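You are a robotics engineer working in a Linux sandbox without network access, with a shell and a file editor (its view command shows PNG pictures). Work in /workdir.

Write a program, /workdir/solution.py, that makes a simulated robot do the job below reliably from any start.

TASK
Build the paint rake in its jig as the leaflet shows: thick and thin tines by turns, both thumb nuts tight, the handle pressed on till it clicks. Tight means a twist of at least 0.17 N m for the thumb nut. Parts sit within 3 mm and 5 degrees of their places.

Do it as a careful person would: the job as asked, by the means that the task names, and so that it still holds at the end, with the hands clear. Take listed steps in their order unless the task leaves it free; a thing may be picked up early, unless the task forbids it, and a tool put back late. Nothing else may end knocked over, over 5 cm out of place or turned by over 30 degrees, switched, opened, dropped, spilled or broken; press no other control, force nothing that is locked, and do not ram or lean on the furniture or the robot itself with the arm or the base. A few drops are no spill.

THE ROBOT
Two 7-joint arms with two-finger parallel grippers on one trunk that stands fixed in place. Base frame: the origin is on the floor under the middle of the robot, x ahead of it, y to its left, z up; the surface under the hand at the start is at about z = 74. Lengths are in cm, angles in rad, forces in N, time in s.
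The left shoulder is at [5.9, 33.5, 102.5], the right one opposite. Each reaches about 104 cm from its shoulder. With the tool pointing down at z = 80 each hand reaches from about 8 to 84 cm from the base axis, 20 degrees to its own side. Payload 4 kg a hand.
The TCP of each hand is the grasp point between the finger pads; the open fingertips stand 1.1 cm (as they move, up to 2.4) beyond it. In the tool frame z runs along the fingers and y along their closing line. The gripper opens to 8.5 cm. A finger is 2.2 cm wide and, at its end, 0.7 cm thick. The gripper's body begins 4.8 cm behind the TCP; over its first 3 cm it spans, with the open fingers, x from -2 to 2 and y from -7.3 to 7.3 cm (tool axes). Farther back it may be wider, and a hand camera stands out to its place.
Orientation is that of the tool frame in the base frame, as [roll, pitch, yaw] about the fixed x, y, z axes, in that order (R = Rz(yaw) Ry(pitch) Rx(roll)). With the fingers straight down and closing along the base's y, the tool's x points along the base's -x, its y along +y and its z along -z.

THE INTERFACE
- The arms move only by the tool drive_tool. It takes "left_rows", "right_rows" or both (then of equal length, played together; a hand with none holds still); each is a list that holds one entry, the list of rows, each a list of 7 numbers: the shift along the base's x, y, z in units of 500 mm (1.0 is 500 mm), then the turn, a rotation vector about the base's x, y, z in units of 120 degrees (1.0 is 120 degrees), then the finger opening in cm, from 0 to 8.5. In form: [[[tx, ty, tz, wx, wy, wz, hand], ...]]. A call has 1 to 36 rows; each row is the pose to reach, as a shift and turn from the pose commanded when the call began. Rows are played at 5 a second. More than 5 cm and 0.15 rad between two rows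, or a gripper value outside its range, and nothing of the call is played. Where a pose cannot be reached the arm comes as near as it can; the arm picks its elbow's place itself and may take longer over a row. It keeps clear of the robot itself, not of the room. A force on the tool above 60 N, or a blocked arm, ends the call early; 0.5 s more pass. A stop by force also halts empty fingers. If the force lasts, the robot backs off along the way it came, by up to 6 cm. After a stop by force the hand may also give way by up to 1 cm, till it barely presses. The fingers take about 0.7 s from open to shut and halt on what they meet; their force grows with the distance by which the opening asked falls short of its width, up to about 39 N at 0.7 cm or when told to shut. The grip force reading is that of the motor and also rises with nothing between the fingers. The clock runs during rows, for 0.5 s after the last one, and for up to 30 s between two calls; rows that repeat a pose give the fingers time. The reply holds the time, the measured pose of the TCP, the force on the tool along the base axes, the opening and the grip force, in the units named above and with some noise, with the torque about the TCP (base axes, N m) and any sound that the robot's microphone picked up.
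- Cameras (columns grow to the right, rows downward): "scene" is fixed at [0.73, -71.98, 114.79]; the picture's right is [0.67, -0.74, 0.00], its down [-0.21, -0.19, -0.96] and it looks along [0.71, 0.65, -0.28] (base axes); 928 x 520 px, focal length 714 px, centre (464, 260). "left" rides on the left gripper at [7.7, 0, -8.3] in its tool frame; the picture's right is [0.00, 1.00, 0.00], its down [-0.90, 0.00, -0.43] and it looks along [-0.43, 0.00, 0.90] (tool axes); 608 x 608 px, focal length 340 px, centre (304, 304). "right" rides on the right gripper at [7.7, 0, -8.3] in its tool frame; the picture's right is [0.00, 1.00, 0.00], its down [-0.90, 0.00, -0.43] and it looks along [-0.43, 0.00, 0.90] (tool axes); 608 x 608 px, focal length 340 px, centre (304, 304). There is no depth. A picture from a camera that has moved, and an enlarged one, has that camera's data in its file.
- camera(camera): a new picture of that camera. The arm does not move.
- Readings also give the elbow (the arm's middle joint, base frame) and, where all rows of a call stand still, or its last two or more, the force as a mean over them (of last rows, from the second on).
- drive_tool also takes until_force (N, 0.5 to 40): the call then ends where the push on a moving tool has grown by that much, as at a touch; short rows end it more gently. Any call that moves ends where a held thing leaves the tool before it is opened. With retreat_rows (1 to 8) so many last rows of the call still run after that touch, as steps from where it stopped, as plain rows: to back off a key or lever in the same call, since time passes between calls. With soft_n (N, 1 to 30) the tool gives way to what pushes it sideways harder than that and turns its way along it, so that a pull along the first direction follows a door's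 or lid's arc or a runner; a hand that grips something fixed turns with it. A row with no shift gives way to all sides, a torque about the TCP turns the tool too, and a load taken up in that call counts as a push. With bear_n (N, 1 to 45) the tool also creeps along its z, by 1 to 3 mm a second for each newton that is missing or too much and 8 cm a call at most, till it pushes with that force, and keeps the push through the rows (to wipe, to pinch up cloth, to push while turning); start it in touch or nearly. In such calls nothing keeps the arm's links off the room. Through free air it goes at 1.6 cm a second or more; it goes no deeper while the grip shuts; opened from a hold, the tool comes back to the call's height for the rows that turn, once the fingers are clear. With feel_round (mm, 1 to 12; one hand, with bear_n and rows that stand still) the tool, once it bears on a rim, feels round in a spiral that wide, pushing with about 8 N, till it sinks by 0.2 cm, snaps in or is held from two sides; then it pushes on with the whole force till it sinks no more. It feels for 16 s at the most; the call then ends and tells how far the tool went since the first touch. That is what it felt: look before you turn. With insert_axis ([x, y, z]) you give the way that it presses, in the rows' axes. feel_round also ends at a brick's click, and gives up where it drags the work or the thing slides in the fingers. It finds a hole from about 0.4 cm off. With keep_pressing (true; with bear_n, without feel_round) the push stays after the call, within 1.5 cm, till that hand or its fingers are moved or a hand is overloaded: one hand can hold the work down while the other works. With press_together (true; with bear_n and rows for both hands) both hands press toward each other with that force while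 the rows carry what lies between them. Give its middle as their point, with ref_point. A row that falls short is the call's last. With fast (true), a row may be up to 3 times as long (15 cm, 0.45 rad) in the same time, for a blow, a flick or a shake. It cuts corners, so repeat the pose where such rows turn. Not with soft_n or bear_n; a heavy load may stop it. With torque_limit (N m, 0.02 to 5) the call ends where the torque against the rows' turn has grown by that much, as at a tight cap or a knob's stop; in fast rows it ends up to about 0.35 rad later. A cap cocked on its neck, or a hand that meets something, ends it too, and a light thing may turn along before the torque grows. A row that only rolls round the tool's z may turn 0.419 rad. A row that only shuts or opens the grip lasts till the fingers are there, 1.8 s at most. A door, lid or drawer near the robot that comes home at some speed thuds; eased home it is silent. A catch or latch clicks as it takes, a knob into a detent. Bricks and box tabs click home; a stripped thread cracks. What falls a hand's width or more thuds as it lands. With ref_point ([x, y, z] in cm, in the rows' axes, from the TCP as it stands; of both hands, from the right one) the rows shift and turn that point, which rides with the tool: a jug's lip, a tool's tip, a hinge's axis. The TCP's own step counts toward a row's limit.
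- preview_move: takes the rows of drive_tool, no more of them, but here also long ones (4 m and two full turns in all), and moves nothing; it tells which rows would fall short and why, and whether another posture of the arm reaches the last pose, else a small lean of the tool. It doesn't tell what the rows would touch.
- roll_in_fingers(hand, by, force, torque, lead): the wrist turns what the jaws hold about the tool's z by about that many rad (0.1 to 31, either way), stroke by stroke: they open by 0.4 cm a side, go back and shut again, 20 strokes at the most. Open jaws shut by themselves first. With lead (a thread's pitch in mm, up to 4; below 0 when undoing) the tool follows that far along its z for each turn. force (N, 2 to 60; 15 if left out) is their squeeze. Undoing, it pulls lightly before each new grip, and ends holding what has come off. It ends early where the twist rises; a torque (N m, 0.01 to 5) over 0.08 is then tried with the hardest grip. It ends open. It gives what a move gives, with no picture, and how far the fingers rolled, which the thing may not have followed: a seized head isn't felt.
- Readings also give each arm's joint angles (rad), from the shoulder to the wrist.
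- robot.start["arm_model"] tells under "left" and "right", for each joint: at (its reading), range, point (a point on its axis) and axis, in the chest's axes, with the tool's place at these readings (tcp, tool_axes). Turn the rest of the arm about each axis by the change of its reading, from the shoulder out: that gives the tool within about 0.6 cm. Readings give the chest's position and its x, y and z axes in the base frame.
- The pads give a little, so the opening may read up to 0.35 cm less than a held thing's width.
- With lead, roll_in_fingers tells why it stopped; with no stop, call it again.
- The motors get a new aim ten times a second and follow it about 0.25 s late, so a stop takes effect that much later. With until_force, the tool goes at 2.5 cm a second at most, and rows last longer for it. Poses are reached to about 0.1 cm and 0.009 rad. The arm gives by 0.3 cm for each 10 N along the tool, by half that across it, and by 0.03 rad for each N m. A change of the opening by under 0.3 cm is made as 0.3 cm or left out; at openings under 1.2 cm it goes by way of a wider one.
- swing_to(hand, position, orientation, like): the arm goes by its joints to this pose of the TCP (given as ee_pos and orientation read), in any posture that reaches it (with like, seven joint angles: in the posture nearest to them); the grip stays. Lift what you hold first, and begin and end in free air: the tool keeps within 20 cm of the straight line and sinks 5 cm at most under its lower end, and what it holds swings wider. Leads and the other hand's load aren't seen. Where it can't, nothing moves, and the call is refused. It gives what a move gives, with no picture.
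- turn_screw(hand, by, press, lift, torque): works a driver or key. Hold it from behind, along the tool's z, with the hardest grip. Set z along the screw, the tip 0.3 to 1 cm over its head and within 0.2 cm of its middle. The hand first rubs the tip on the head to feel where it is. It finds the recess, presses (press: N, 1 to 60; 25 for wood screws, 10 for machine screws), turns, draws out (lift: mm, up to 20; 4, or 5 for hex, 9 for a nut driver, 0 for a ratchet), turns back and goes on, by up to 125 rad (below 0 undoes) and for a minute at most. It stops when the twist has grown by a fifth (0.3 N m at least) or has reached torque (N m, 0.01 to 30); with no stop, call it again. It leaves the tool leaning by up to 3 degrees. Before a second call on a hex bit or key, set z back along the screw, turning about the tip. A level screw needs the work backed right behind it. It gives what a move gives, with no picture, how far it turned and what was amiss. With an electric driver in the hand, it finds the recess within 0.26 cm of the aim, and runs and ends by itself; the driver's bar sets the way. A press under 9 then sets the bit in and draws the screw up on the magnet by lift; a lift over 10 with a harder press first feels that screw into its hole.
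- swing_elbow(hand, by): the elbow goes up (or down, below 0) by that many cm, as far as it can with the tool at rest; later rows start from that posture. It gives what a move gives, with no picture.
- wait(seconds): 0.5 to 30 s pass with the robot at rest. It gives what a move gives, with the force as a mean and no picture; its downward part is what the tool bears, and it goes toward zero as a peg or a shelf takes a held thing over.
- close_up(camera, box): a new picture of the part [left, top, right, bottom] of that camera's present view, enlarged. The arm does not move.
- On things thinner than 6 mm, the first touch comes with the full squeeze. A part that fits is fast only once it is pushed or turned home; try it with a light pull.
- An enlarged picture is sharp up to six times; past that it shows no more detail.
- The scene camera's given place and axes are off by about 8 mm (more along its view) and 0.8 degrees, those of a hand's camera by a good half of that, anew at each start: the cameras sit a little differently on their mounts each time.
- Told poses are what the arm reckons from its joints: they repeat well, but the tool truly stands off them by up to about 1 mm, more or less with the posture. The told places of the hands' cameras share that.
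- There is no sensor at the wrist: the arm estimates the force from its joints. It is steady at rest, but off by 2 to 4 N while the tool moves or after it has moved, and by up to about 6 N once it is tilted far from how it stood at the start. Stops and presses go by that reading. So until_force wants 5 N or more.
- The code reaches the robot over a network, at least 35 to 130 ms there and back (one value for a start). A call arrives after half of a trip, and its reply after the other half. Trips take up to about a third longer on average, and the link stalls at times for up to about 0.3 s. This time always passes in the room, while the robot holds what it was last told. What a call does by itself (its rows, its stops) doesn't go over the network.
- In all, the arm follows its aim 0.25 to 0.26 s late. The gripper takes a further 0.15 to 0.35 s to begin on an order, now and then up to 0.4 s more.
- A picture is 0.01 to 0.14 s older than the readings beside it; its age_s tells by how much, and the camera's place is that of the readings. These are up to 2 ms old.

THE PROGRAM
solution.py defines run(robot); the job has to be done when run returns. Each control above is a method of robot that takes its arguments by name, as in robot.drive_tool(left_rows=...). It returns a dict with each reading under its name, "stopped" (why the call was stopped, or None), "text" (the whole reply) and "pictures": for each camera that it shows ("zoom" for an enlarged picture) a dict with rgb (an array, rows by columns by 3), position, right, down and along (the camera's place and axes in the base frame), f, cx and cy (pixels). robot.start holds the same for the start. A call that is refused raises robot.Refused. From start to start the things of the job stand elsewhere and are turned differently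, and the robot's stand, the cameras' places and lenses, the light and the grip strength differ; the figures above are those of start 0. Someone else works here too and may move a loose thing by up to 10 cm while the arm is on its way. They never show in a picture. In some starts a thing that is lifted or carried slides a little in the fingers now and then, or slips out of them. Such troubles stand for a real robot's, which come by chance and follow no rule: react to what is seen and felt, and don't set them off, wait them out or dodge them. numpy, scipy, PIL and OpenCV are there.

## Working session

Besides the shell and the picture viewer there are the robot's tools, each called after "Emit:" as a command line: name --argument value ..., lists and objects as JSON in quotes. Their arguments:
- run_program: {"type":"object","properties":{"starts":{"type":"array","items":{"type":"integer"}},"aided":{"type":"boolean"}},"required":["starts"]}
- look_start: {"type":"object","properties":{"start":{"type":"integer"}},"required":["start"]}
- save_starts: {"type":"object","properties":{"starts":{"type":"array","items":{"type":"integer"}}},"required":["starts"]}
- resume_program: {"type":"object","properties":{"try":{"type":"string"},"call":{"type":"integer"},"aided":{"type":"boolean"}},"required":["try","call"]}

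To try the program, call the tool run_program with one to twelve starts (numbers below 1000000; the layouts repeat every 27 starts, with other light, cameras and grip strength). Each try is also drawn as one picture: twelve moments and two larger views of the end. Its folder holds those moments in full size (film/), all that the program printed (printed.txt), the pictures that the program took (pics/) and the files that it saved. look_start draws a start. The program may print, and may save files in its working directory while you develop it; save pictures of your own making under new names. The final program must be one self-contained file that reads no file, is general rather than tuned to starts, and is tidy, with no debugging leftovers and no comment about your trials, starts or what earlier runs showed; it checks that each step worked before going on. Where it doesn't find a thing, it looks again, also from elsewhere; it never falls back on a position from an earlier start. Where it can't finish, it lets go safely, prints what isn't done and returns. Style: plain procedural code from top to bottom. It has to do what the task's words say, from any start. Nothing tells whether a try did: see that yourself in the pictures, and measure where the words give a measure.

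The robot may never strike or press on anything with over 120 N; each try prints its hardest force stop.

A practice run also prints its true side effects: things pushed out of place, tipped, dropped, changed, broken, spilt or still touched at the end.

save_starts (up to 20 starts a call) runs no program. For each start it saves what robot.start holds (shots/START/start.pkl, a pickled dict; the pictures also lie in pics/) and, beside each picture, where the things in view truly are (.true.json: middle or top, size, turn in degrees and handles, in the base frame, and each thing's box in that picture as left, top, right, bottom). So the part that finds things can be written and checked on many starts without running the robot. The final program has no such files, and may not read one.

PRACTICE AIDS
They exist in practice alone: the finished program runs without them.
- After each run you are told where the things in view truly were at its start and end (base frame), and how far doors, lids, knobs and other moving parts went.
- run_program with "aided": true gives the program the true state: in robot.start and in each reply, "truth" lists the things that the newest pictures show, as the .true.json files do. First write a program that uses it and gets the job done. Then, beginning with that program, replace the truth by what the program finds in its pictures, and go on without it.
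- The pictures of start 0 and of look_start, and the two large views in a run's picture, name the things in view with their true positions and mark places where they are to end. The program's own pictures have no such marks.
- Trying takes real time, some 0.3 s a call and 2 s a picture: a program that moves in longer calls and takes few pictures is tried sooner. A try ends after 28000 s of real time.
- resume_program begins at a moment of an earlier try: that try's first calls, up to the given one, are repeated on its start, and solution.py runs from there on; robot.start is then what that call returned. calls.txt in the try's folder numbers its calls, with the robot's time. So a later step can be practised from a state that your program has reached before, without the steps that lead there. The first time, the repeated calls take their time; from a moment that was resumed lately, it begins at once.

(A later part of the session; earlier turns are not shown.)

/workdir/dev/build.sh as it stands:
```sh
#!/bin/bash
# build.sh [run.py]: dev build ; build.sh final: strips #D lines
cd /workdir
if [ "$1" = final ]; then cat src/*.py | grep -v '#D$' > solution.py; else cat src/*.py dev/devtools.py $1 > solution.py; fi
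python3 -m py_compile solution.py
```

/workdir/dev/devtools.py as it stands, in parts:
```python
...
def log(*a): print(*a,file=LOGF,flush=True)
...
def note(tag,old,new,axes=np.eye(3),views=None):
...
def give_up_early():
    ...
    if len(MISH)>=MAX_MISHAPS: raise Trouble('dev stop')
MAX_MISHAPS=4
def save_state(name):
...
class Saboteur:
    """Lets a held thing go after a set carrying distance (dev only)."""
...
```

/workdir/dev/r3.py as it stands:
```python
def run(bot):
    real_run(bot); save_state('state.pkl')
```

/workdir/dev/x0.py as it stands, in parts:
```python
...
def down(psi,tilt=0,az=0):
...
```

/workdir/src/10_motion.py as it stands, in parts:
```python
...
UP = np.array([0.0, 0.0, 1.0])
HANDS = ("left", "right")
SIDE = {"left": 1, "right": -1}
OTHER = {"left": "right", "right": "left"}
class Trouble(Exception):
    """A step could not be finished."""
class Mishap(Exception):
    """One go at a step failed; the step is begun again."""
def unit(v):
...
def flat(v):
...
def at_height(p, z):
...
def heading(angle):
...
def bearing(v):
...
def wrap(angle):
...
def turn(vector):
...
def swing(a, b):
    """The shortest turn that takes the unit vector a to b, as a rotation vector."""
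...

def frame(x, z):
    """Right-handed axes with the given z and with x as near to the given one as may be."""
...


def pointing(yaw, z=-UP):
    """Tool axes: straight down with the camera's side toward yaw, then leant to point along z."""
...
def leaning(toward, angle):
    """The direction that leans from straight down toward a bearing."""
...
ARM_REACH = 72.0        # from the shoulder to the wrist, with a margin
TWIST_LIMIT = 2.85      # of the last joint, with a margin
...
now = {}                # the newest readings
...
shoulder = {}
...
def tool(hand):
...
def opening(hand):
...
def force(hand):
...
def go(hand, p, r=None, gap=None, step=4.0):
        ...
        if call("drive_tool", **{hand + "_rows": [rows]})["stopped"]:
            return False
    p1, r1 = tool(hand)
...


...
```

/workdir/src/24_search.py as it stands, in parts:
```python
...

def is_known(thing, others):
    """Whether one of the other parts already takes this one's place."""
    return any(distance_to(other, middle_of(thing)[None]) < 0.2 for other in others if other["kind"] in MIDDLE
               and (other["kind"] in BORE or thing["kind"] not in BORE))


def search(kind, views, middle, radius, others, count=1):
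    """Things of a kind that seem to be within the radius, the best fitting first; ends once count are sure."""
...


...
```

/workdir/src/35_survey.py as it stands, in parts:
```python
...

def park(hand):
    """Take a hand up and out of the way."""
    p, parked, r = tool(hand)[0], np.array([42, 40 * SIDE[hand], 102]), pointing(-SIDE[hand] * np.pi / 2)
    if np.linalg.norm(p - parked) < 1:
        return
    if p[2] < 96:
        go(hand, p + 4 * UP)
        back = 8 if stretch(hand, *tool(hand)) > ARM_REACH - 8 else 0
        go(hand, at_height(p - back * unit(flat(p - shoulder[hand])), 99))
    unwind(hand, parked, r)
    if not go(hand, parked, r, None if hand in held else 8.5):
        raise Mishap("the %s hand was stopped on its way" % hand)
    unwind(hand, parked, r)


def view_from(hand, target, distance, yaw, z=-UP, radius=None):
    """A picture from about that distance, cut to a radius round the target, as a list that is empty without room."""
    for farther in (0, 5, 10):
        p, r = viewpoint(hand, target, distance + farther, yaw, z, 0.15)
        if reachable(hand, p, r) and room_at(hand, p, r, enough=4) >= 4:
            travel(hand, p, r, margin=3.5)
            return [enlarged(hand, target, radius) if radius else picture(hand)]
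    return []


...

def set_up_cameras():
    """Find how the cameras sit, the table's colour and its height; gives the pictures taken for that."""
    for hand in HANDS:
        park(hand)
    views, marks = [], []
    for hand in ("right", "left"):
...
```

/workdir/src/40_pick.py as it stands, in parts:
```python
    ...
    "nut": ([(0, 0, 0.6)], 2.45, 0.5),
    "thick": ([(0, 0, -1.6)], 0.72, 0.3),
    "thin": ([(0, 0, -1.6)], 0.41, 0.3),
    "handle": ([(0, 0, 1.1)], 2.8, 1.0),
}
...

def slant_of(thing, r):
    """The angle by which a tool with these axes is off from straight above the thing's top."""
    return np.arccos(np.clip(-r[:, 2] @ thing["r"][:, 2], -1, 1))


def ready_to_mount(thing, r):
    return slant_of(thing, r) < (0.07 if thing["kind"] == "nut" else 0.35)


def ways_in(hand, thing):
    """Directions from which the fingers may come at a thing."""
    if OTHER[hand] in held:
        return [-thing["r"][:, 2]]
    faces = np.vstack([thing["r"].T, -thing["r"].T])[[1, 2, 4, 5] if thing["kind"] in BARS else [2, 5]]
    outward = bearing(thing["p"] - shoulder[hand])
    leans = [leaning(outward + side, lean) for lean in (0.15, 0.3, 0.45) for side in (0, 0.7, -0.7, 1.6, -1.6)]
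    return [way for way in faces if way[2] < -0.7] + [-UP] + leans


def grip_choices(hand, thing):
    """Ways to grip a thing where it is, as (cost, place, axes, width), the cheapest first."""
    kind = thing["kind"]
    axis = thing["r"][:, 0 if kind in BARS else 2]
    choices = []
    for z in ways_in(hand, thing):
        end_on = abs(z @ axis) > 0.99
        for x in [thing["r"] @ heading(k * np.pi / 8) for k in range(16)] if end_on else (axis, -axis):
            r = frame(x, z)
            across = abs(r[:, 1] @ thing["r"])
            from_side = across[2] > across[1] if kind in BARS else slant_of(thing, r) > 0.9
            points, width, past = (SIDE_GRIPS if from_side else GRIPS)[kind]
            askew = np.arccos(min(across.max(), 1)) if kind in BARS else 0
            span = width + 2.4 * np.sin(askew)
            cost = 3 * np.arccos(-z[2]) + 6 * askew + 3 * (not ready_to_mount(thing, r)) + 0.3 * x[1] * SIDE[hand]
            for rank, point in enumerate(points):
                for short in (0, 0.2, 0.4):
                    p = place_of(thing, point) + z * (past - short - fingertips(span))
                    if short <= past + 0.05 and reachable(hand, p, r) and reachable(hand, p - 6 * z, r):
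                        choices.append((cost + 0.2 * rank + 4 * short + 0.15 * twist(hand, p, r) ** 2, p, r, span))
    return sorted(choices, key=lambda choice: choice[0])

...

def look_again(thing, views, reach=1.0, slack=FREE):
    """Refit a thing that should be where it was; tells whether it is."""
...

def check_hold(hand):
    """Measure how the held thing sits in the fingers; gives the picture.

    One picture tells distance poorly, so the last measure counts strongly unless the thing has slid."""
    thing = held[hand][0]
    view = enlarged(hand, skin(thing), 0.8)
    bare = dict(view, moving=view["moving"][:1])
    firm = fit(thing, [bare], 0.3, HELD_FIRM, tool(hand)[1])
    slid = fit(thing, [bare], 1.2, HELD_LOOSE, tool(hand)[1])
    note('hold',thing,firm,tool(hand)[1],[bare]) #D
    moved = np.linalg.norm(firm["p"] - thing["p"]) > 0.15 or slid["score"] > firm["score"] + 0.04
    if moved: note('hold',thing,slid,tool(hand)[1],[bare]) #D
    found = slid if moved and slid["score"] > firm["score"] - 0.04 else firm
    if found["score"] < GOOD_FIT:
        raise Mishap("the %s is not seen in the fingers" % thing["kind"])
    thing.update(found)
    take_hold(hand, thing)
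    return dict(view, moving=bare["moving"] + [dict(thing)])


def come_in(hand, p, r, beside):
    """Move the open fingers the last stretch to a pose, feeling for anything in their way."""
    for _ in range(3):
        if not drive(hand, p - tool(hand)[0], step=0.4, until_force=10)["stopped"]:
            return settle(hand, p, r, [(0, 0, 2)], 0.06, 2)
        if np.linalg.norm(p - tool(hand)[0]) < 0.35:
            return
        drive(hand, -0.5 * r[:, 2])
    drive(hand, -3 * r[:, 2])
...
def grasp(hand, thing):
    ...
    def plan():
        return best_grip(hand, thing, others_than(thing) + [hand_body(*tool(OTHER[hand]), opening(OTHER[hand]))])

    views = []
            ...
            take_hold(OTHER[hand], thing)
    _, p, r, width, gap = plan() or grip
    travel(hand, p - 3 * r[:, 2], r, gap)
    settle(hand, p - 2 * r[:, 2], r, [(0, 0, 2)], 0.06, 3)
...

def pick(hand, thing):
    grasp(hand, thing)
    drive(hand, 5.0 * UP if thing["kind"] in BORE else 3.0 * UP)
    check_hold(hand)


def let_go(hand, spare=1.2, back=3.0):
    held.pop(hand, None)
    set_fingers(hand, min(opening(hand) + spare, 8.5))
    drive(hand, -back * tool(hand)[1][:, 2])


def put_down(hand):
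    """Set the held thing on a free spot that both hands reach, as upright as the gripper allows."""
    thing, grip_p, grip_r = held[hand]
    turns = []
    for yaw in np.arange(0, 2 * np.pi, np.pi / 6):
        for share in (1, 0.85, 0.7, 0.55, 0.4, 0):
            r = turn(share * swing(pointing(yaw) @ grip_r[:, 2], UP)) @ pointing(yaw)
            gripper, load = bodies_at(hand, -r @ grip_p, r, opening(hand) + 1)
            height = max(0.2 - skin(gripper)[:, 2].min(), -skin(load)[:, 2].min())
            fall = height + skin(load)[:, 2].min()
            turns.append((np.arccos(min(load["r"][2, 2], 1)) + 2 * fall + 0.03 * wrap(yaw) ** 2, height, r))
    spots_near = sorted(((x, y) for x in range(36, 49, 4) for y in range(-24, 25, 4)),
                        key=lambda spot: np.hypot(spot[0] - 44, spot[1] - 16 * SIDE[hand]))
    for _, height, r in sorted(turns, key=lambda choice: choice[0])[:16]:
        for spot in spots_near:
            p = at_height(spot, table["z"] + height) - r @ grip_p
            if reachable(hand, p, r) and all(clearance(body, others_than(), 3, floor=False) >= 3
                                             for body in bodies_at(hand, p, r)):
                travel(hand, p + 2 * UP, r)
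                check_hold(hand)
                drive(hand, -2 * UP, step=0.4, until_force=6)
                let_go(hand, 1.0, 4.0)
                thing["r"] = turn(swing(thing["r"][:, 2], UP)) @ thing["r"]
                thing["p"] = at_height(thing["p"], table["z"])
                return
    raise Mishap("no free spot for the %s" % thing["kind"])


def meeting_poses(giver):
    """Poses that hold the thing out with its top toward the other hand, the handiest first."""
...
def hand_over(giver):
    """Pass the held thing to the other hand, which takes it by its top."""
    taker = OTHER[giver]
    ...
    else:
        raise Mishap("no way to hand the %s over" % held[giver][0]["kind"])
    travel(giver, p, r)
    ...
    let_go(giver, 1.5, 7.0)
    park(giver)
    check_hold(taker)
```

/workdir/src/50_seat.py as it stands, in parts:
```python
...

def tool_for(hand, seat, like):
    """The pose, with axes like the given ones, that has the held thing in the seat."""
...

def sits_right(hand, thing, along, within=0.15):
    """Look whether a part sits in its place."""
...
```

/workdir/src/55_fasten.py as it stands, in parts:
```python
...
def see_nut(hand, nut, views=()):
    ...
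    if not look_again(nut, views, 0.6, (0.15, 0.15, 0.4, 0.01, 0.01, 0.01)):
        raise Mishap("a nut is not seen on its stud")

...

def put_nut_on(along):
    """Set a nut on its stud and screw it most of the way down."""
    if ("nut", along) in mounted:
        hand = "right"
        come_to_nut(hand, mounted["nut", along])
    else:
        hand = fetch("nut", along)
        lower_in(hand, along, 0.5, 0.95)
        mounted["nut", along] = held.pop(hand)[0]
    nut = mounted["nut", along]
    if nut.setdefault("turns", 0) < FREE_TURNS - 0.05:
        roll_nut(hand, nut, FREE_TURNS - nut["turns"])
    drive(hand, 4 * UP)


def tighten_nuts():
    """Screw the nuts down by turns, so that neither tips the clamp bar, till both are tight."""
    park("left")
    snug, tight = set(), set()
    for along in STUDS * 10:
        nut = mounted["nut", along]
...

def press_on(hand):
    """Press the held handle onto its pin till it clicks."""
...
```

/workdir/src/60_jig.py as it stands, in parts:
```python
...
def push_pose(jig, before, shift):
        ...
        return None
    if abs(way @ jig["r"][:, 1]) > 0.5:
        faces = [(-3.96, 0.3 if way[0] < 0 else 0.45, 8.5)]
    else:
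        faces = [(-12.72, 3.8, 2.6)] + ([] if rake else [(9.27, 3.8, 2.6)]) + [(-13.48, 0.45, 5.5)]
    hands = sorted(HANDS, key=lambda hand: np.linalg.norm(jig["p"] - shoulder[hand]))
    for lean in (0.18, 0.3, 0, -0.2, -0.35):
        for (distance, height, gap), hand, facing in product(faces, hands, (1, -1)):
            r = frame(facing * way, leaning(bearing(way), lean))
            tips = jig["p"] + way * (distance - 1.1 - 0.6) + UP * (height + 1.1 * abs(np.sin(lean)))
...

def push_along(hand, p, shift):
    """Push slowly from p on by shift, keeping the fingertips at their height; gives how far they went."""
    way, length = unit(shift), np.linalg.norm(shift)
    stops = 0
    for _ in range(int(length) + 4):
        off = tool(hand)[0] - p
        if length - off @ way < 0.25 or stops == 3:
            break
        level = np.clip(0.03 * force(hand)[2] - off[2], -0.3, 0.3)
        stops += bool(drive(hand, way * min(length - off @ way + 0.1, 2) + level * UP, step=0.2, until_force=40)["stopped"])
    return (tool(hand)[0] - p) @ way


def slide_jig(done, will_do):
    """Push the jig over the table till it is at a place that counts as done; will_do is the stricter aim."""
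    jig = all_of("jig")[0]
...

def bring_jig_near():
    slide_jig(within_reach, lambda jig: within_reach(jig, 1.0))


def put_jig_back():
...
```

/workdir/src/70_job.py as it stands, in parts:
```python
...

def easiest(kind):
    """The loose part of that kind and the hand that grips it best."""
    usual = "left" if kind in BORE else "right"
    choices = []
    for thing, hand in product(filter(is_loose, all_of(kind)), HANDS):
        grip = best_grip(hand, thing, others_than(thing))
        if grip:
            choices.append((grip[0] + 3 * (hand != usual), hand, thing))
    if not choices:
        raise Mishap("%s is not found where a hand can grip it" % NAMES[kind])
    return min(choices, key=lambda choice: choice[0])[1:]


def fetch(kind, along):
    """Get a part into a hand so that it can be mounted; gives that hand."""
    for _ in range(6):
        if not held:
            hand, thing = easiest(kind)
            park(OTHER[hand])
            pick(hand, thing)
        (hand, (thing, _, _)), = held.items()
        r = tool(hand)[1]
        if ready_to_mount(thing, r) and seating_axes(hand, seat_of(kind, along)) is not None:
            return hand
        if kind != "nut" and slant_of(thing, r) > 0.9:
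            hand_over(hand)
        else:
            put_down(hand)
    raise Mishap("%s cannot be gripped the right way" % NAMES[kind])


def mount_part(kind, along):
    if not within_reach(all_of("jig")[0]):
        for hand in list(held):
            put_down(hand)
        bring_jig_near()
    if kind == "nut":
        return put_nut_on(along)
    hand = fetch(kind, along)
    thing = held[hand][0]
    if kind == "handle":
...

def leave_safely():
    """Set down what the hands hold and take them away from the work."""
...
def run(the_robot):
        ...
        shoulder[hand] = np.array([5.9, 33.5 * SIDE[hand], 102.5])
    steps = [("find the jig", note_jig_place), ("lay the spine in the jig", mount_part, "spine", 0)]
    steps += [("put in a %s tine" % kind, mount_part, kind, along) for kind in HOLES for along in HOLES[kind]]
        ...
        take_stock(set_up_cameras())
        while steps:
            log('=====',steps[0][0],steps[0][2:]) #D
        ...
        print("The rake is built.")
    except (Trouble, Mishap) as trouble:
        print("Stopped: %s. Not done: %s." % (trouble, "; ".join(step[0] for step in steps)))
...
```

```bash
cd /workdir; grep -v 'stock\|cal ' runs/027_start40/log.txt | cut -c1-220 | head -40; grep 'stock jig' runs/027_start40/log.txt; cat dev/notes.py; grep -h tighten runs/027_start39/log.txt runs/027_start42/log.txt
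```

```text
===== find the jig ()
===== lay the spine in the jig ('spine', 0)
t92 jig jig p [59.98 10.39 73.98] d [-0.    0.01  0.02] rot [-0.03  0.07  0.02] s0.85 n425 #0
push left [-14.94   1.31   0.  ] [65.81  9.87 75.56] [-0.18  0.02 -0.98] 8.5
  call drive_tool {'until_force': 10} t 98.0 left [65.86  9.91 75.54] F [0.8 0.1 0.6] op 8.52  []
  call drive_tool {'until_force': 40} t 101.6 left [64.66 10.09 75.84] F [14.5 -2.3 -3.1] op 8.52  []
  call drive_tool {'until_force': 40} t 104.4 left [62.54 10.27 76.22] F [8.9 1.8 8.3] op 8.56  []
  call drive_tool {'until_force': 40} t 107.2 left [60.77 10.34 76.24] F [10.   0.8 13.5] op 8.8  []
  call drive_tool {'until_force': 40} t 110.0 left [58.9  10.49 76.11] F [10.2  1.7 15.7] op 8.8  []
  call drive_tool {'until_force': 40} t 112.8 left [56.89 10.66 75.86] F [10.5  0.9 16.7] op 8.8  []
  call drive_tool {'until_force': 40} t 115.6 left [54.54 10.81 75.75] F [ 6.5  0.9 10.5] op 8.8  []
  call drive_tool {'until_force': 40} t 118.5 left [52.13 10.98 75.11] F [1.3 0.6 2.8] op 8.64 stopped in row 11 (left hand): the held thing left the tool; ['stopped in row 11 (left hand): the held thing left the tool; t
  call drive_tool {'until_force': 40} t 121.1 left [50.11 11.2  75.27] F [ 0.5  1.5 -0.5] op 8.52  []
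t130 jig jig p [44.5  12.11 74.03] d [-0.38  0.4   0.05] rot [ 0.01  0.01 -2.59] s0.24 n457 #1
MISHAP t130 the jig is not where it was
t212 jig jig p [58.07 10.59 73.99] d [0.   0.02 0.02] rot [-0.06  0.13  0.07] s0.83 n422 #2
push left [-11.98   0.73   0.  ] [63.92 10.24 75.57] [-0.18  0.01 -0.98] 8.5
  call drive_tool {'until_force': 10} t 217.9 left [63.88 10.2  75.52] F [0.4 0.8 1.1] op 8.52  []
  call drive_tool {'until_force': 40} t 220.7 left [62.74 10.4  75.9 ] F [15.  -2.1 -2.9] op 8.52  []
  call drive_tool {'until_force': 40} t 223.5 left [60.69 10.44 76.25] F [ 9.7 -0.4  9.3] op 8.56  []
  call drive_tool {'until_force': 40} t 226.3 left [58.76 10.5  76.23] F [ 9.1  0.4 12.7] op 8.8  []
  call drive_tool {'until_force': 40} t 229.1 left [56.95 10.63 76.06] F [10.1  2.  14.9] op 8.8  []
  call drive_tool {'until_force': 40} t 231.8 left [54.87 10.72 75.88] F [10.1  1.4 14.4] op 8.8  []
  call drive_tool {'until_force': 40} t 234.7 left [52.61 10.8  75.78] F [ 8.5 -0.9 10.9] op 8.8  []
  call drive_tool {'until_force': 40} t 237.3 left [50.57 10.96 75.17] F [0.5 1.4 2. ] op 8.6 stopped in row 7 (left hand): the held thing left the tool;  ['stopped in row 7 (left hand): the held thing left the tool; the
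t245 jig jig p [44.29 11.99 73.98] d [-1.03  0.62 -0.  ] rot [0.01 0.01 4.29] s0.25 n450 #3
MISHAP t245 the jig is not where it was
  closer thin [67.43 35.73 77.66] 5.3 5 [(array([67.5, 35.7, 79.1]), np.float64(0.7))]
t349 jig jig p [56.67 10.75 73.99] d [0.04 0.03 0.03] rot [-0.05 -0.04  0.  ] s0.84 n422 #4
push left [-10.99   0.53   0.  ] [62.52 10.47 75.57] [-0.18  0.01 -0.98] 8.5
  call drive_tool {'until_force': 10} t 359.3 left [62.54 10.46 75.53] F [ 0.7  0.4 -0.6] op 8.52  []
  call drive_tool {'until_force': 40} t 362.1 left [61.36 10.74 75.83] F [14.6 -1.3 -3.5] op 8.52  []
  call drive_tool {'until_force': 40} t 364.9 left [59.28 10.77 76.17] F [ 9.  -0.1  9.1] op 8.6  []
  call drive_tool {'until_force': 40} t 367.7 left [57.4  10.82 76.21] F [ 9.8  0.2 14.1] op 8.8  []
  call drive_tool {'until_force': 40} t 370.5 left [55.52 10.88 76.05] F [10.7  0.9 15.2] op 8.8  []
  call drive_tool {'until_force': 40} t 373.3 left [53.35 10.92 75.8 ] F [ 8.8  0.7 14. ] op 8.8  []
  call drive_tool {'until_force': 40} t 376.1 left [51.22 11.02 75.72] F [ 7.6 -0.1  9.8] op 8.8  []
  call drive_tool {'until_force': 40} t 377.3 left [50.71 11.04 75.75] F [ 6.7 -0.2  9.7] op 8.8  []
  call drive_tool {} t 379.2 left [51.92 11.06 79.64] F [-0.4  1.2 -1.2] op 8.52 stopped in row 3 (left hand): the held thing left the tool;  ['stopped in row 3 (left hand): the held thing left the tool; the commanded po
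t386 jig jig p [46.99 12.74 73.96] d [ 1.53  1.45 -0.03] rot [-0.01  0.03  2.11] s0.30 n425 #5
  stock jig [59.98 10.38 73.95] [-0. -0.  1.] yaw85 s0.81
  stock jig [58.07 10.57 73.96] [-0.  0.  1.] yaw86 s0.81
  stock jig [56.63 10.73 73.96] [-0. -0.  1.] yaw87 s0.81
  stock jig [54.81 10.87 73.96] [ 0. -0.  1.] yaw89 s0.81
exec(open('/workdir/dev/lib.py').read())
ims=[]
for a in sys.argv[1:]:
    if '_' in a: run=glob.glob('/workdir/runs/'+a.replace('_','_start'))[0]; continue
    N=pickle.load(open(f'{run}/n{int(a):03d}.pkl','rb'))
    for v in N['views'][-2:]:
        for m in v['moving']:
            if m['kind'] not in SHAPES: hand_body(m['p'],m['r'],m['kind'])
        im=draw(v,[N['new']],60,400,1.3,[] if N['tag']=='hold' else N['things']) or Image.fromarray(v['rgb']); ims.append(im)
mont(ims,'/workdir/dev/m.png',min(4,len(ims)),400)
===== tighten the thumb nuts ()
tighten -10.2 set() set() 5.25 height 0.12
tighten 10.2 set() set() 5.25 height 0.14
tighten -10.2 set() set() 6.0 height 0.07
tighten 10.2 set() set() 6.0 height 0.1
tighten -10.2 {-10.2} set() 6.04 height 0.04
tighten 10.2 {10.2, -10.2} {10.2} 6.15 height 0.04
tighten -10.2 {10.2, -10.2} {10.2, -10.2} 6.05 height 0.02
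===== tighten the thumb nuts ()
tighten -10.2 set() set() 5.25 height 0.11
tighten 10.2 set() set() 5.25 height 0.07
tighten -10.2 {-10.2} set() 5.91 height 0.07
tighten 10.2 {-10.2} set() 6.0 height -0.03
tighten -10.2 {-10.2} set() 5.92 height 0.04
tighten 10.2 {10.2, -10.2} {10.2} 6.22 height -0.04
tighten -10.2 {10.2, -10.2} {10.2, -10.2} 5.93 height 0.09
```

```bash
cd /workdir; for r in 027_start39 027_start42 026_start38 024_start33 024_start35; do echo $r; grep -A9 '^push' runs/$r/log.txt | grep -v '^t\|--' | sed 's/  call drive_tool//; s/until_force//' | cut -c1-90 | head -14; done
```

```text
027_start39
push left [-9.97  0.79  0.  ] [54.31  6.67 80.27] [-0.18  0.01 -0.98] 2.6
 {'': 10} t 96.0 left [54.33  6.59 80.25] F [-0.4 -1.7 -1.1] op 2.59  []
 {'': 40} t 99.5 left [53.28  6.89 80.52] F [16.3 -3.6 -1.8] op 2.59  []
 {'': 40} t 102.3 left [51.67  7.03 80.65] F [21.1 -3.6  1.5] op 2.59  []
 {'': 40} t 105.0 left [49.77  7.21 80.39] F [20.5 -1.5  4.1] op 2.59  []
 {'': 40} t 107.8 left [47.59  7.36 80.22] F [17.2 -2.7 -3.1] op 2.59  []
 {'': 40} t 110.5 left [45.73  7.48 80.17] F [18.4 -1.7  1.3] op 2.59  []
 {'': 40} t 113.3 left [43.59  7.65 80.23] F [18.4 -1.1  0.3] op 2.59  []
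push left [ 8.98 -0.64 -0.  ] [36.61  7.99 80.25] [ 0.18 -0.01 -0.98] 2.6
 {'': 10} t 1045.5 left [36.59  7.98 80.19] F [-1.4 -0.7 -0.2] op 2.59  []
 {'': 40} t 1048.2 left [37.23  7.93 80.29] F [-22.5   0.9   6.9] op 2.59  []
 {'': 40} t 1051.0 left [39.37  7.86 80.12] F [-18.6  -0.6  -1.1] op 2.59  []
 {'': 40} t 1053.7 left [41.32  7.73 80.19] F [-18.8  -0.3  -2.4] op 2.59  []
 {'': 40} t 1056.5 left [43.13  7.52 80.24] F [-22.6   0.8   1.4] op 2.59  []
027_start42
push left [-10.96  -6.98  -0.  ] [58.91  1.5  80.26] [-0.15 -0.1  -0.98] 2.6
 {'': 10} t 123.7 left [58.92  1.49 80.22] F [-1.   1.1  0.3] op 2.65  []
 {'': 40} t 126.5 left [58.24  1.26 80.37] F [13.   5.7 -3. ] op 2.65  []
 {'': 40} t 129.3 left [56.95  0.45 80.55] F [16.7 12.4  4.1] op 2.65  []
 {'': 40} t 132.1 left [55.27 -0.64 80.35] F [16.9 13.7  6. ] op 2.65  []
 {'': 40} t 134.8 left [53.54 -1.75 80.36] F [14.9 11.   5.5] op 2.65  []
 {'': 40} t 137.6 left [51.79 -2.91 80.36] F [15.  10.3  2.6] op 2.65  []
 {'': 40} t 140.4 left [50.3  -3.87 80.41] F [17.4 12.7  3.5] op 2.69  []
 {'': 40} t 143.2 left [48.48 -5.05 80.33] F [12.9  9.7  1.6] op 2.65  []
 {'': 40} t 145.2 left [47.2  -5.85 80.31] F [12.3 10.2  3.2] op 2.65  []
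push right [10.85  7.15  0.  ] [41.35 -9.9  80.28] [ 0.15  0.1  -0.98] 2.6
 {'': 10} t 1116.4 right [41.31 -9.85 80.27] F [ 1.4 -0.4 -1.1] op 2.65  []
 {'': 40} t 1120.0 right [41.95 -9.5  80.34] F [-17.1 -11.8   7.7] op 2.69  []
 {'': 40} t 1123.3 right [43.82 -8.22 80.03] F [-10.9  -8.6  -1.9] op 2.56  []
026_start38
024_start33
push left [-12.99   0.53   0.  ] [59.21  2.24 80.33] [-0.18  0.01 -0.98] 2.6
 {'': 10} t 107.0 left [59.25  2.3  80.38] F [ 0.4 -0.3  1. ] op 2.6  []
 {'': 40} t 110.6 left [58.26  2.47 80.6 ] F [16.6 -3.8 -1.2] op 2.56  []
 {'': 40} t 113.4 left [56.62  2.61 80.74] F [20.3 -1.2  4.6] op 2.6  []
 {'': 40} t 116.2 left [54.6   2.68 80.42] F [18.4  0.5  5. ] op 2.6  []
 {'': 40} t 119.0 left [52.68  2.78 80.39] F [19.7 -2.3  3.5] op 2.6  []
 {'': 40} t 121.7 left [50.61  2.81 80.36] F [21.3 -1.5  1.8] op 2.6  []
 {'': 40} t 124.5 left [48.69  2.9  80.46] F [21.1 -1.4  3.6] op 2.6  []
 {'': 40} t 127.3 left [46.65  2.92 80.31] F [18.5  1.5  1.9] op 2.6  []
 {'': 40} t 129.1 left [45.41  2.97 80.36] F [17.9 -2.6  3.5] op 2.6  []
024_start35
push left [-2.55 -4.3  -0.  ] [66.9  12.76 80.23] [-0.09 -0.15 -0.98] 2.6
 {'': 10} t 90.0 left [66.93 12.79 80.26] F [-0.1 -1.5  1.2] op 2.59  []
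 {'': 40} t 92.7 left [66.55 12.25 80.3 ] F [ 7.6 11.7 -1.6] op 2.59  []
 {'': 40} t 95.5 left [65.66 10.8  80.28] F [ 9.8 15.3  1.1] op 2.59  []
 {'': 40} t 98.2 left [64.62  8.98 80.22] F [ 9.4 13.6 -1. ] op 2.59  []
 {'': 40} t 100.2 left [64.09  8.02 80.21] F [ 9.6 17.1  3.3] op 2.59  []
 {'': 10} t 123.2 right [ 61.81 -33.45  77.36] F [ 1.2 -0.3  1.5] op 4.2  []
```

```bash
cd /workdir; python3 - <<'EOF'
def sub(p,a,b,new):
    s=open(p).read(); i=s.index(a); j=s.index(b,i) if b else len(s)
    open(p,'w').write(s[:i]+new+s[j:])
def rep(p,a,b):
    s=open(p).read(); assert a in s,(p,a); open(p,'w').write(s.replace(a,b))

rep('src/10_motion.py','''def frame(x, z):''','''def angle_between(a, b):
    return np.arccos(np.clip(np.dot(a, b), -1, 1))


def frame(x, z):''')
sub('src/24_search.py','def is_known(','def search(','''def is_known(thing, others):
    """Whether a like part among the others already takes this one's place."""
    like = list(BORE) if thing["kind"] in BORE else [thing["kind"]]
    return any(other["kind"] in like and distance_to(other, middle_of(thing)[None]) < 0.2 for other in others)


''')

p='src/60_jig.py'
rep(p,'''        faces = [(-3.96, 0.3 if way[0] < 0 else 0.45, 8.5)]
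    else:
        faces = [(-12.72, 3.8, 2.6)] + ([] if rake else [(9.27, 3.8, 2.6)]) + [(-13.48, 0.45, 5.5)]
''','''        faces = [(-3.96, low, 8.5)]
    else:
        faces = [(-12.72, 3.8, 2.6)] + ([] if rake else [(9.27, 3.8, 2.6)]) + [(-13.48, low, 5.5)]
''')
rep(p,'''    if abs(way @ jig["r"][:, 1]) > 0.5:''','''    low = 0.25 + 0.15 * way[0].clip(0)      # the arm rises when it pushes toward the robot, and sinks the other way
    if abs(way @ jig["r"][:, 1]) > 0.5:''')
rep(p,'''    for lean in (0.18, 0.3, 0, -0.2, -0.35):
        for (distance, height, gap), hand, facing in product(faces, hands, (1, -1)):
''','''    for on_post, on_plate in zip((0.18, 0.3, 0, -0.2, -0.35), (0.03, -0.08, 0.1, -0.2, -0.35)):
        for (distance, height, gap), hand, facing in product(faces, hands, (1, -1)):
            lean = on_plate if height == low else on_post
''')
sub(p,'def push_along(','def slide_jig(','''def push_along(hand, p, shift):
    """Push slowly from p on by shift, keeping the fingertips at their height; gives how far they went."""
    way, length = unit(shift), np.linalg.norm(shift)
    stops = 0
    for k in range(int(length) + 8):
        off = tool(hand)[0] - p
        if length - off @ way < 0.25 or stops == 3:
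            break
        ahead = way * min(length - off @ way + 0.1, 0.6 if k < 6 else 2)
        level = UP * np.clip(0.03 * force(hand)[2] - off[2], -0.3, 0.3)
        stops += bool(drive(hand, ahead + level, step=0.2, until_force=40)["stopped"])
    return (tool(hand)[0] - p) @ way


''')
rep(p,'''def bring_jig_near():
    slide_jig(''','''def bring_jig_near():
    for hand in [] if within_reach(all_of("jig")[0]) else list(held):
        put_down(hand)
    slide_jig(''')

p='src/40_pick.py'
rep(p,'''    "thick": ([(0, 0, -1.6)], 0.72, 0.3),
    "thin": ([(0, 0, -1.6)], 0.41, 0.3),
    "handle": ([(0, 0, 1.1)], 2.8, 1.0),''','''    "thick": ([(0, 0, -1.5), (0, 0, -2.2)], 0.72, 0.35),
    "thin": ([(0, 0, -1.5), (0, 0, -2.2)], 0.41, 0.3),
    "handle": ([(0, 0, 1.1)], 2.8, 1.0),''')
sub(p,'def slant_of(','def look_again(','''def slant_of(thing, r):
    """The angle by which a tool with these axes is off from straight above the thing's top."""
    return angle_between(-r[:, 2], thing["r"][:, 2])


def ready_to_mount(thing, r):
    return slant_of(thing, r) < (0.07 if thing["kind"] == "nut" else 0.35)


def ways_in(hand, thing, awkward):
    """Directions from which the fingers may come at a thing."""
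    if OTHER[hand] in held:
        return [-thing["r"][:, 2]]
    faces = np.vstack([thing["r"].T, -thing["r"].T])[[1, 2, 4, 5] if thing["kind"] in BARS else [2, 5]]
    outward = bearing(thing["p"] - shoulder[hand])
    leans, sides = ((0.3, 0.6, 0.85, 1.1), np.arange(8) * np.pi / 4) if awkward else ((0.15, 0.3, 0.45), (0, 0.7, -0.7, 1.6, -1.6))
    return [way for way in faces if way[2] < -0.7] + [-UP] + [leaning(outward + side, lean) for lean in leans for side in sides]


def grip_spots(thing, r, awkward):
    """Where a tool with these axes may grip a thing, as (cost, the place of the fingertips, width)."""
    kind, across = thing["kind"], abs(r[:, 1] @ thing["r"])
    from_side = across[2] > across[1] if kind in BARS else slant_of(thing, r) > 0.9
    points, width, past = (SIDE_GRIPS if from_side else GRIPS)[kind]
    spots_on = [(point, width) for point in points]
    if awkward and kind in BARS:
        spots_on += [((u, *points[0][1:]), width) for u in (8, -8, 11, -11)]
    elif awkward and from_side and kind != "nut":
        spots_on += [((0, 0, z), 2.7) for z in (5.0, 6.8)] if kind == "handle" else [((0, 0, 0.5), 1.2), ((0, 0, -3.2), width)]
    askew = np.arccos(min(across.max(), 1)) if kind in BARS else 0
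    return [(6 * askew + 0.2 * rank + 4 * short + abs(aside), place_of(thing, point) + r @ (aside, 0, past - short),
             width + 2.4 * np.sin(askew))
            for rank, (point, width) in enumerate(spots_on) for aside in ((0, 0.6, -0.6) if awkward else [0])
            for short in (0, 0.1, 0.2, 0.4, 0.7) if short < past - 0.05]


def grip_choices(hand, thing, awkward):
    """Ways to grip a thing where it is, as (cost, place, axes, width), the cheapest first."""
    axis = thing["r"][:, 0 if thing["kind"] in BARS else 2]
    choices = []
    for z in ways_in(hand, thing, awkward):
        end_on = abs(z @ axis) > 0.99
        for x in [thing["r"] @ heading(k * np.pi / 8) for k in range(16)] if end_on else (axis, -axis):
            r = frame(x, z)
            roll = twist(hand, middle_of(thing), r)
            cost = 3 * angle_between(z, -UP) + 3 * (not ready_to_mount(thing, r)) + 0.3 * x[1] * SIDE[hand] + 0.15 * roll ** 2
            for more, tips, width in grip_spots(thing, r, awkward) if abs(roll) < TWIST_LIMIT - 0.1 else []:
                p = tips - fingertips(width) * z
                if max(stretch(hand, p, r), stretch(hand, p - 6 * z, r)) < ARM_REACH:
                    choices.append((cost + more, p, r, width))
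    return sorted(choices, key=lambda choice: choice[0])


def best_grip(hand, thing, obstacles, awkward=False):
    """The cheapest grip with room for the fingers, as (cost, place, axes, width, opening), or None."""
    obstacles = [other for other in obstacles if np.linalg.norm(other["p"] - thing["p"]) < 65]
    best = None
    for cost, p, r, width in grip_choices(hand, thing, awkward)[:3000 if awkward else 600]:
        if best and cost > best[0]:
            break
        if clearance(hand_body(p, r, width), obstacles) < 0.08 or not reachable(hand, p, r):
            continue
        for spare in (1.6, 0.9, 0.5):
            room = clearance(hand_body(p - 0.4 * r[:, 2], r, width + spare), obstacles, 0.5)
            worth = cost + 6 * (0.5 - room) + 0.5 / spare
            if room > 0.1 and (not best or worth < best[0]):
                best = worth, p, r, width, width + spare
    return best


''')
sub(p,'def check_hold(','def come_in(','''def check_hold(hand):
    """Measure how the held thing sits in the fingers; gives the picture.

    One picture tells distance poorly, so the last measure counts strongly unless the thing has slid."""
    thing = held[hand][0]
    view = enlarged(hand, skin(thing), 0.8)
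    bare = dict(view, moving=view["moving"][:1])
    p, r = tool(hand)
    firm = fit(thing, [bare], 0.3, HELD_FIRM, r)
    slid = fit(thing, [bare], 1.2, HELD_LOOSE, r)
    note('hold',thing,firm,tool(hand)[1],[bare]) #D
    if max(firm["score"], slid["score"]) < GOOD_FIT + 0.1:
        view = enlarged(hand, skin(thing), 4)
        bare, pads = dict(view, moving=view["moving"][:1]), p + 1.7 * r[:, 2]
        for pivot in [turn(angle * r[:, 1]) for angle in (0, 0.3, -0.3, 0.6, -0.6, 0.9, -0.9)]:
            guess = part(thing["kind"], pads + pivot @ (thing["p"] - pads), pivot @ thing["r"])
            slid = max(slid, fit(guess, [bare], 1.2, HELD_LOOSE, r), key=lambda one: one["score"])
    moved = np.linalg.norm(firm["p"] - thing["p"]) > 0.15 or slid["score"] > firm["score"] + 0.04
    if moved: note('hold',thing,slid,tool(hand)[1],[bare]) #D
    found = slid if moved and slid["score"] > firm["score"] - 0.04 else firm
    if found["score"] < GOOD_FIT:
        raise Mishap("the %s is not seen in the fingers" % thing["kind"])
    thing.update(found)
    take_hold(hand, thing)
    return dict(view, moving=bare["moving"] + [dict(thing)])


''')
rep(p,'''        return best_grip(hand, thing, others_than(thing) + [hand_body(*tool(OTHER[hand]), opening(OTHER[hand]))])
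''','''        obstacles = others_than(thing) + [hand_body(*tool(OTHER[hand]), opening(OTHER[hand]))]
        return best_grip(hand, thing, obstacles) or best_grip(hand, thing, obstacles, awkward=True)
''')
rep(p,'''    _, p, r, width, gap = plan() or grip
''','''    log('  grasp',hand,thing['kind'],'colour',[round(colour_share(dict(thing,kind=k),views,others_than(thing)),2) for k in ([thing['kind']]+[k for k in BORE if k!=thing['kind']]*(thing['kind'] in BORE))],'cost %.1f'%grip[0],'z',r[:,2],'tips',own(thing,p+fingertips(width)*r[:,2]),'gap',round(gap,1)) #D
    _, p, r, width, gap = plan() or grip
''')
sub(p,'def pick(','def meeting_poses(','''def pick(hand, thing):
    """Grasp a thing and lift it, drawing it back first where something is above it."""
    grasp(hand, thing)
    p, r = tool(hand)
    lift = UP * (5.0 if thing["kind"] in BORE else 3.0)
    if slant_of(thing, r) > 0.35 and min(room_at(hand, p + k * lift, r) for k in (0.3, 0.6, 1)) < 0:
        drive(hand, 0.3 * UP - 4 * r[:, 2])
    drive(hand, lift)
    check_hold(hand)


def let_go(hand, spare=1.2, back=3.0):
    held.pop(hand, None)
    set_fingers(hand, min(opening(hand) + spare, 8.5))
    drive(hand, -back * tool(hand)[1][:, 2])


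def put_down(hand):
    """Set the held thing on a free spot that both hands reach, as near to a steady rest as the gripper allows."""
    thing, grip_p, grip_r = held[hand]
    lying = thing["kind"] in (*BORE, "handle") and slant_of(thing, tool(hand)[1]) > 0.35

    def righting(top):
        return swing(top, unit(flat(top)) if lying else UP * np.sign(top[2]) if thing["kind"] == "nut" else UP)

    turns = []
    for yaw, share in product(np.arange(0, 2 * np.pi, np.pi / 6), (1, 0.85, 0.7, 0.55, 0.4, 0)):
        needed = righting(pointing(yaw) @ grip_r[:, 2])
        r = turn(share * needed) @ pointing(yaw)
        gripper, load = bodies_at(hand, -r @ grip_p, r, opening(hand) + 1)
        height = max(0.2 - skin(gripper)[:, 2].min(), -skin(load)[:, 2].min())
        fall = height + skin(load)[:, 2].min()
        turns.append(((1 - share) * np.linalg.norm(needed) + 2 * fall + 0.03 * wrap(yaw) ** 2, height, r))
    spots_near = sorted(product(range(36, 49, 4), range(-24, 25, 4)), key=lambda xy: np.hypot(xy[0] - 44, xy[1] - 16 * SIDE[hand]))
    for (_, height, r), spot in product(sorted(turns, key=lambda choice: choice[0])[:24], spots_near):
        p = at_height(spot, table["z"] + height) - r @ grip_p
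        if reachable(hand, p, r) and all(clearance(body, others_than(), 3, floor=False) >= 3 for body in bodies_at(hand, p, r)):
            break
    else:
        raise Mishap("no free spot for the %s" % thing["kind"])
    travel(hand, p + 4 * UP, r)
    drive(hand, -4.1 * UP, step=0.3, until_force=6)
    let_go(hand, 1.0, 4.0)
    thing["r"] = turn(righting(thing["r"][:, 2])) @ thing["r"]
    thing["p"] = thing["p"] + UP * (table["z"] - skin(thing)[:, 2].min())


''')
rep(p,'''    """Pass the held thing to the other hand, which takes it by its top."""''','''    """Pass the held thing to the other hand, which takes it by its top; tells whether there is a way to."""''')
rep(p,'''        raise Mishap("no way to hand the %s over" % held[giver][0]["kind"])''','''        return False''')
rep(p,'''    park(giver)
    check_hold(taker)''','''    park(giver)
    check_hold(taker)
    return True''')

p='src/55_fasten.py'
sub(p,'def put_nut_on(','def tighten_nuts(','''def put_nut_on(along):
    """Set a nut on its stud and screw it most of the way down."""
    nut = mounted.get(("nut", along)) or fallen_into_place("nut", along)
    if nut:
        hand = "right"
        if nut["r"][2, 2] < 0:
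            nut.update(p=place_of(nut, 1.2 * UP), r=nut["r"] @ turn([np.pi, 0, 0]))
        park("left")
        come_to_nut(hand, nut)
    else:
        hand = fetch("nut", along)
        lower_in(hand, along, 0.5, 0.95)
        nut = held.pop(hand)[0]
    mounted["nut", along] = nut
    if nut.setdefault("turns", 0) < FREE_TURNS - 0.05:
        roll_nut(hand, nut, FREE_TURNS - nut["turns"])
    drive(hand, 4 * UP)


''')
rep(p,'''    park("left")
    snug, tight = set(), set()''','''    bring_jig_near()
    park("left")
    snug, tight = set(), set()''')
sub(p,'def press_on(',None,'''def press_handle_on():
    """Press the handle onto its pin till it clicks."""
    if ("handle", 0) in mounted:
        return
    bring_jig_near()
    handle = fallen_into_place("handle", 0)
    if handle:
        hand = "left"
        park("right")
        grasp(hand, handle)
    else:
        hand = fetch("handle", 0)
        handle = held[hand][0]
        lower_in(hand, 0, 0.1, 0.6)
    held.pop(hand)
    clicked = any("heard" in drive(hand, -1.5 * UP, step=0.1, until_force=push)["text"] for push in (24, 32, 40))
    if clicked:
        handle.update(seat_of("handle", 0))
        mounted["handle", 0] = handle
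    let_go(hand, 1.5, 5.0)
    if not clicked:
        raise Mishap("the handle does not click")
''')
rep(p,'''    """Set a nut on its stud and screw it most of the way down."""
''','''    """Set a nut on its stud and screw it most of the way down."""
    bring_jig_near()
''')
p='src/50_seat.py'
rep(p,'''def tool_for(''','''def fallen_into_place(kind, along):
    """The loose part that has slipped onto its stud or pin, or None."""
    seat = seat_of(kind, along)
    for thing in filter(is_loose, all_of(kind)):
        if (abs(middle_of(thing) - middle_of(seat)) < (0.4, 0.4, 1.0)).all() and abs(thing["r"][2, 2]) > 0.97:
            return thing
    return None


def tool_for(''')

p='src/70_job.py'
sub(p,'def easiest(','def leave_safely(','''def easiest(kind):
    """The loose part of that kind that is best taken next, and the hand for it. One on the rake comes first."""
    usual = "left" if kind in BORE else "right"
    choices = []
    for thing in filter(is_loose, all_of(kind)):
        in_the_way = clearance(thing, mounted.values(), floor=False) < 1
        for awkward in (False, True):
            grips = [(best_grip(hand, thing, others_than(thing), awkward), hand) for hand in HANDS]
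            choices += [(grip[0] + 3 * (hand != usual) + 10 * awkward - 20 * in_the_way, hand, thing) for grip, hand in grips if grip]
            if any(grip for grip, _ in grips):
                break
    if not choices:
        raise Mishap("%s is not found where a hand can grip it" % NAMES[kind])
    return min(choices, key=lambda choice: choice[0])[1:]


def fetch(kind, along):
    """Get a part into a hand so that it can be mounted; gives that hand."""
    for _ in range(6):
        if not held:
            hand, thing = easiest(kind)
            park(OTHER[hand])
            pick(hand, thing)
        (hand, (thing, _, _)), = held.items()
        r = tool(hand)[1]
        if ready_to_mount(thing, r) and seating_axes(hand, seat_of(kind, along)) is not None:
            return hand
        if kind == "nut" or slant_of(thing, r) < 0.9 or not hand_over(hand):
            put_down(hand)
    raise Mishap("%s cannot be gripped the right way" % NAMES[kind])


def lay_in(kind, along):
    """Put the spine, a tine or the clamp bar in its place."""
    bring_jig_near()
    hand = fetch(kind, along)
    thing = held[hand][0]
    lower_in(hand, along, -0.1, 0.8 if kind in BORE else 0.25)
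    let_go(hand, 1.0, 4.0)
    if not sits_right(hand, thing, along):
        raise Mishap("%s does not sit right" % NAMES[kind])
    mounted[kind, along] = thing


def survey():
    if not is_set_up():
        take_stock(set_up_cameras())
    if not all_of("jig"):
        raise Mishap("the jig is not found")
    all_of("jig")[0]["home"] = all_of("jig")[0]["p"].copy()


def inspect_rake():
    """Look whether the finished rake still sits in the jig as it should."""
    jig = all_of("jig")[0]
    hand = min(HANDS, key=lambda hand: np.linalg.norm(jig["p"] - shoulder[hand]))
    park(OTHER[hand])
    outward = bearing(jig["p"] - shoulder[hand])
    views = [view for side in (-1.2, 0, 1.2)
             for view in view_from(hand, jig["p"] + 9 * UP, 27, outward + side / 2, leaning(outward + side, 0.4), 15)]
    for (kind, along), thing in mounted.items():
        if kind not in BORE and not is_seated(thing, along, views):
            raise Mishap("%s is not seen in its place" % NAMES[kind])


def keep_trying(step, *arguments):
    """Do a step; after a mishap, look at everything anew and begin it again."""
    for attempt in range(ATTEMPTS):
        try:
            if attempt and is_set_up():
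                for hand in list(held)[:len(held) - attempt % 2]:
                    let_go(hand, 1.5, 7.0) if len(held) > 1 else put_down(hand)
                look_round(3 * (attempt % 3))
            return step(*arguments)
        except Mishap as mishap:
            reason = str(mishap)
            log('MISHAP t%.0f'%now['t'],reason); print('t%.0f'%now['t'],arguments,reason); give_up_early() #D
    raise Trouble(reason)


''')
sub(p,'    steps = [("find','        while steps:','''    steps = [("find the parts", survey), ("lay the spine in the jig", lay_in, "spine", 0)]
    steps += [("put in a %s tine" % kind, lay_in, kind, along) for kind in HOLES for along in HOLES[kind]]
    steps += [("lay the clamp bar on", lay_in, "clamp", 0)]
    steps += [("screw a thumb nut on", put_nut_on, along) for along in STUDS]
    steps += [("tighten the thumb nuts", tighten_nuts), ("press the handle on", press_handle_on),
              ("slide the jig back to its place", put_jig_back), ("look the rake over", inspect_rake)]
    try:
''')
rep(p,'except (Trouble, Mishap) as trouble','except Trouble as trouble')
p='src/50_seat.py'
sub(p,'def sits_right(',None,'''def is_seated(thing, along, views):
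    seat = seat_of(thing["kind"], along)
    return (look_again(thing, views, 0.8, (0.3, 0.3, 0.5, 0.03, 0.03, 0.03)) and abs(thing["p"] - seat["p"]).max() < 0.25
            and angle_between(thing["r"][:, 2], seat["r"][:, 2]) < 0.06)


def sits_right(hand, thing, along):
    """Look, from where the hand is and from beside that, whether a part sits in its place."""
    thing.update(seat_of(thing["kind"], along))
    p, r = tool(hand)
    views = [enlarged(hand, skin(thing), 1.0)]
    for offset in ((-6, 0, -1), (0, 5, -1), (0, -5, -1)):
        if len(views) < 2 and reachable(hand, p + r @ offset, r) and room_at(hand, p + r @ offset, r) > 0.8:
            travel(hand, p + r @ offset, r)
            views.append(enlarged(hand, skin(thing), 1.0))
    return is_seated(thing, along, views)
''')
p='src/35_survey.py'
rep(p,'''def set_up_cameras():
    """Find how the cameras sit, the table's colour and its height; gives the pictures taken for that."""
''','''def is_set_up():
    return len(table_tint) == len(HANDS)


def set_up_cameras():
    """Find how the cameras sit, the table's colour and its height; gives the pictures taken for that."""
    told_mount.clear()
''')
EOF
sed -i 's/^MAX_MISHAPS=4/MAX_MISHAPS=5/' dev/devtools.py
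dev/build.sh dev/r3.py; grep -n "held.pop(hand)\[0\]\|held.items" src/*.py
```

```text
src/10_motion.py:95:    for hand, (thing, grip_p, grip_r) in held.items():
src/10_motion.py:109:            raise Mishap("the %s slipped out of the fingers" % held.pop(hand)[0]["kind"])
src/55_fasten.py:63:        nut = held.pop(hand)[0]
src/70_job.py:33:        (hand, (thing, _, _)), = held.items()
```

```bash
cd /workdir; cat > dev/ed.py <<'EOF'
def sub(p,a,b,new):
    p='/workdir/src/'+p; s=open(p).read(); i=s.index(a); j=s.index(b,i) if b else len(s)
    open(p,'w').write(s[:i]+new+s[j:])
def rep(p,a,b):
    p='/workdir/src/'+p; s=open(p).read(); assert a in s,(p,a); open(p,'w').write(s.replace(a,b))
EOF
python3 - <<'EOF'
exec(open('/workdir/dev/ed.py').read())
rep('70_job.py','''                for hand in list(held)[:len(held) - attempt % 2]:
                    let_go(hand, 1.5, 7.0) if len(held) > 1 else put_down(hand)
                look_round(3 * (attempt % 3))
''','''                look_round(3 * (attempt % 3))
                if held and attempt % 2 == 0:
                    put_down(*held)
''')
sub('35_survey.py','def park(','def view_from(','''def park(hand):
    """Take a hand up and out of the way."""
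    place, axes = np.array([42, 40 * SIDE[hand], 102]), pointing(-SIDE[hand] * np.pi / 2)
    p, r = tool(hand)
    if np.linalg.norm(p - place) < 1:
        return
    if p[2] < 96 or np.linalg.norm(p - tool(OTHER[hand])[0]) < 15:
        p = p - 5 * r[:, 2]
        go(hand, p)
        back = 8 if stretch(hand, p, r) > ARM_REACH - 8 else 0
        go(hand, at_height(p - back * unit(flat(p - shoulder[hand])), max(p[2], 99)))
    unwind(hand, place, axes)
    if not go(hand, place, axes, None if hand in held else 8.5):
        raise Mishap("the %s hand was stopped on its way" % hand)
    unwind(hand, place, axes)


def park_both():
    for hand in sorted(HANDS, key=lambda hand: hand in held):
        park(hand)


''')
rep('35_survey.py','''    for hand in HANDS:
        park(hand)
    views, marks''','''    park_both()
    views, marks''')
rep('35_survey.py','''    for hand in HANDS:
        park(hand)
    take_stock''','''    park_both()
    take_stock''')
rep('60_jig.py','''    for hand in [] if within_reach(all_of("jig")[0]) else list(held):
        put_down(hand)
''','''    if held and not within_reach(all_of("jig")[0]):
        put_down(*held)
''')
p='55_fasten.py'
rep(p,'''        raise Mishap("a nut is not seen on its stud")''','''        for place in [place for place, thing in mounted.items() if thing is nut]:
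            del mounted[place]
        raise Mishap("a nut is not seen on its stud")''')
sub(p,'def put_nut_on(','def tighten_nuts(','''def put_nut_on(along):
    """Set a nut on its stud and screw it most of the way down."""
    bring_jig_near()
    nut = mounted.get(("nut", along)) or fallen_into_place("nut", along)
    if nut and nut.get("turns", 0) > FREE_TURNS - 0.05:
        return
    if nut:
        hand, seat = "right", seat_of("nut", along)
        nut.update(p=middle_of(nut) - UP * MIDDLE["nut"], r=seat["r"])
        park("left")
        come_to_nut(hand, nut)
        nut["turns"] = np.clip(FREE_TURNS + 1 - (nut["p"] - seat["p"])[2] / PITCH, 0, FREE_TURNS - 0.1)
    else:
        hand = fetch("nut", along)
        lower_in(hand, along, 0.5, 0.95)
        nut = held.pop(hand)[0]
        nut["turns"] = 0
    mounted["nut", along] = nut
    roll_nut(hand, nut, FREE_TURNS - nut["turns"])
    drive(hand, 4 * UP)


''')
rep(p,'''    bring_jig_near()
    park("left")
    snug''','''    for along in STUDS:
        put_nut_on(along)
    park("left")
    snug''')
EOF
cat > dev/r5.py <<'EOF'
real_run=run
MAX_MISHAPS=9
def run(bot):
    rng=np.random.default_rng(int(abs(bot.start['pictures']['scene']['position'][0])*1e4)+SEED)
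    sab=Saboteur(bot); count={}
    def nxt(kind):
        count[kind]=count.get(kind,0)+1
        if rng.random()<CHANCE.get(kind,0) and sum(v for k,v in count.items() if k=='drops')<DROPS:
            count['drops']=count.get('drops',0)+1
            return rng.uniform(1,{'nut':45,'handle':50}.get(kind,42))
    sab.next=nxt
    real_run(sab); save_state('state.pkl')
SEED=0; DROPS=4; CHANCE=dict(spine=.2,thick=.25,thin=.4,clamp=.3,nut=.3,handle=.3)
EOF
dev/build.sh dev/r5.py
```

```text
(no output)
```

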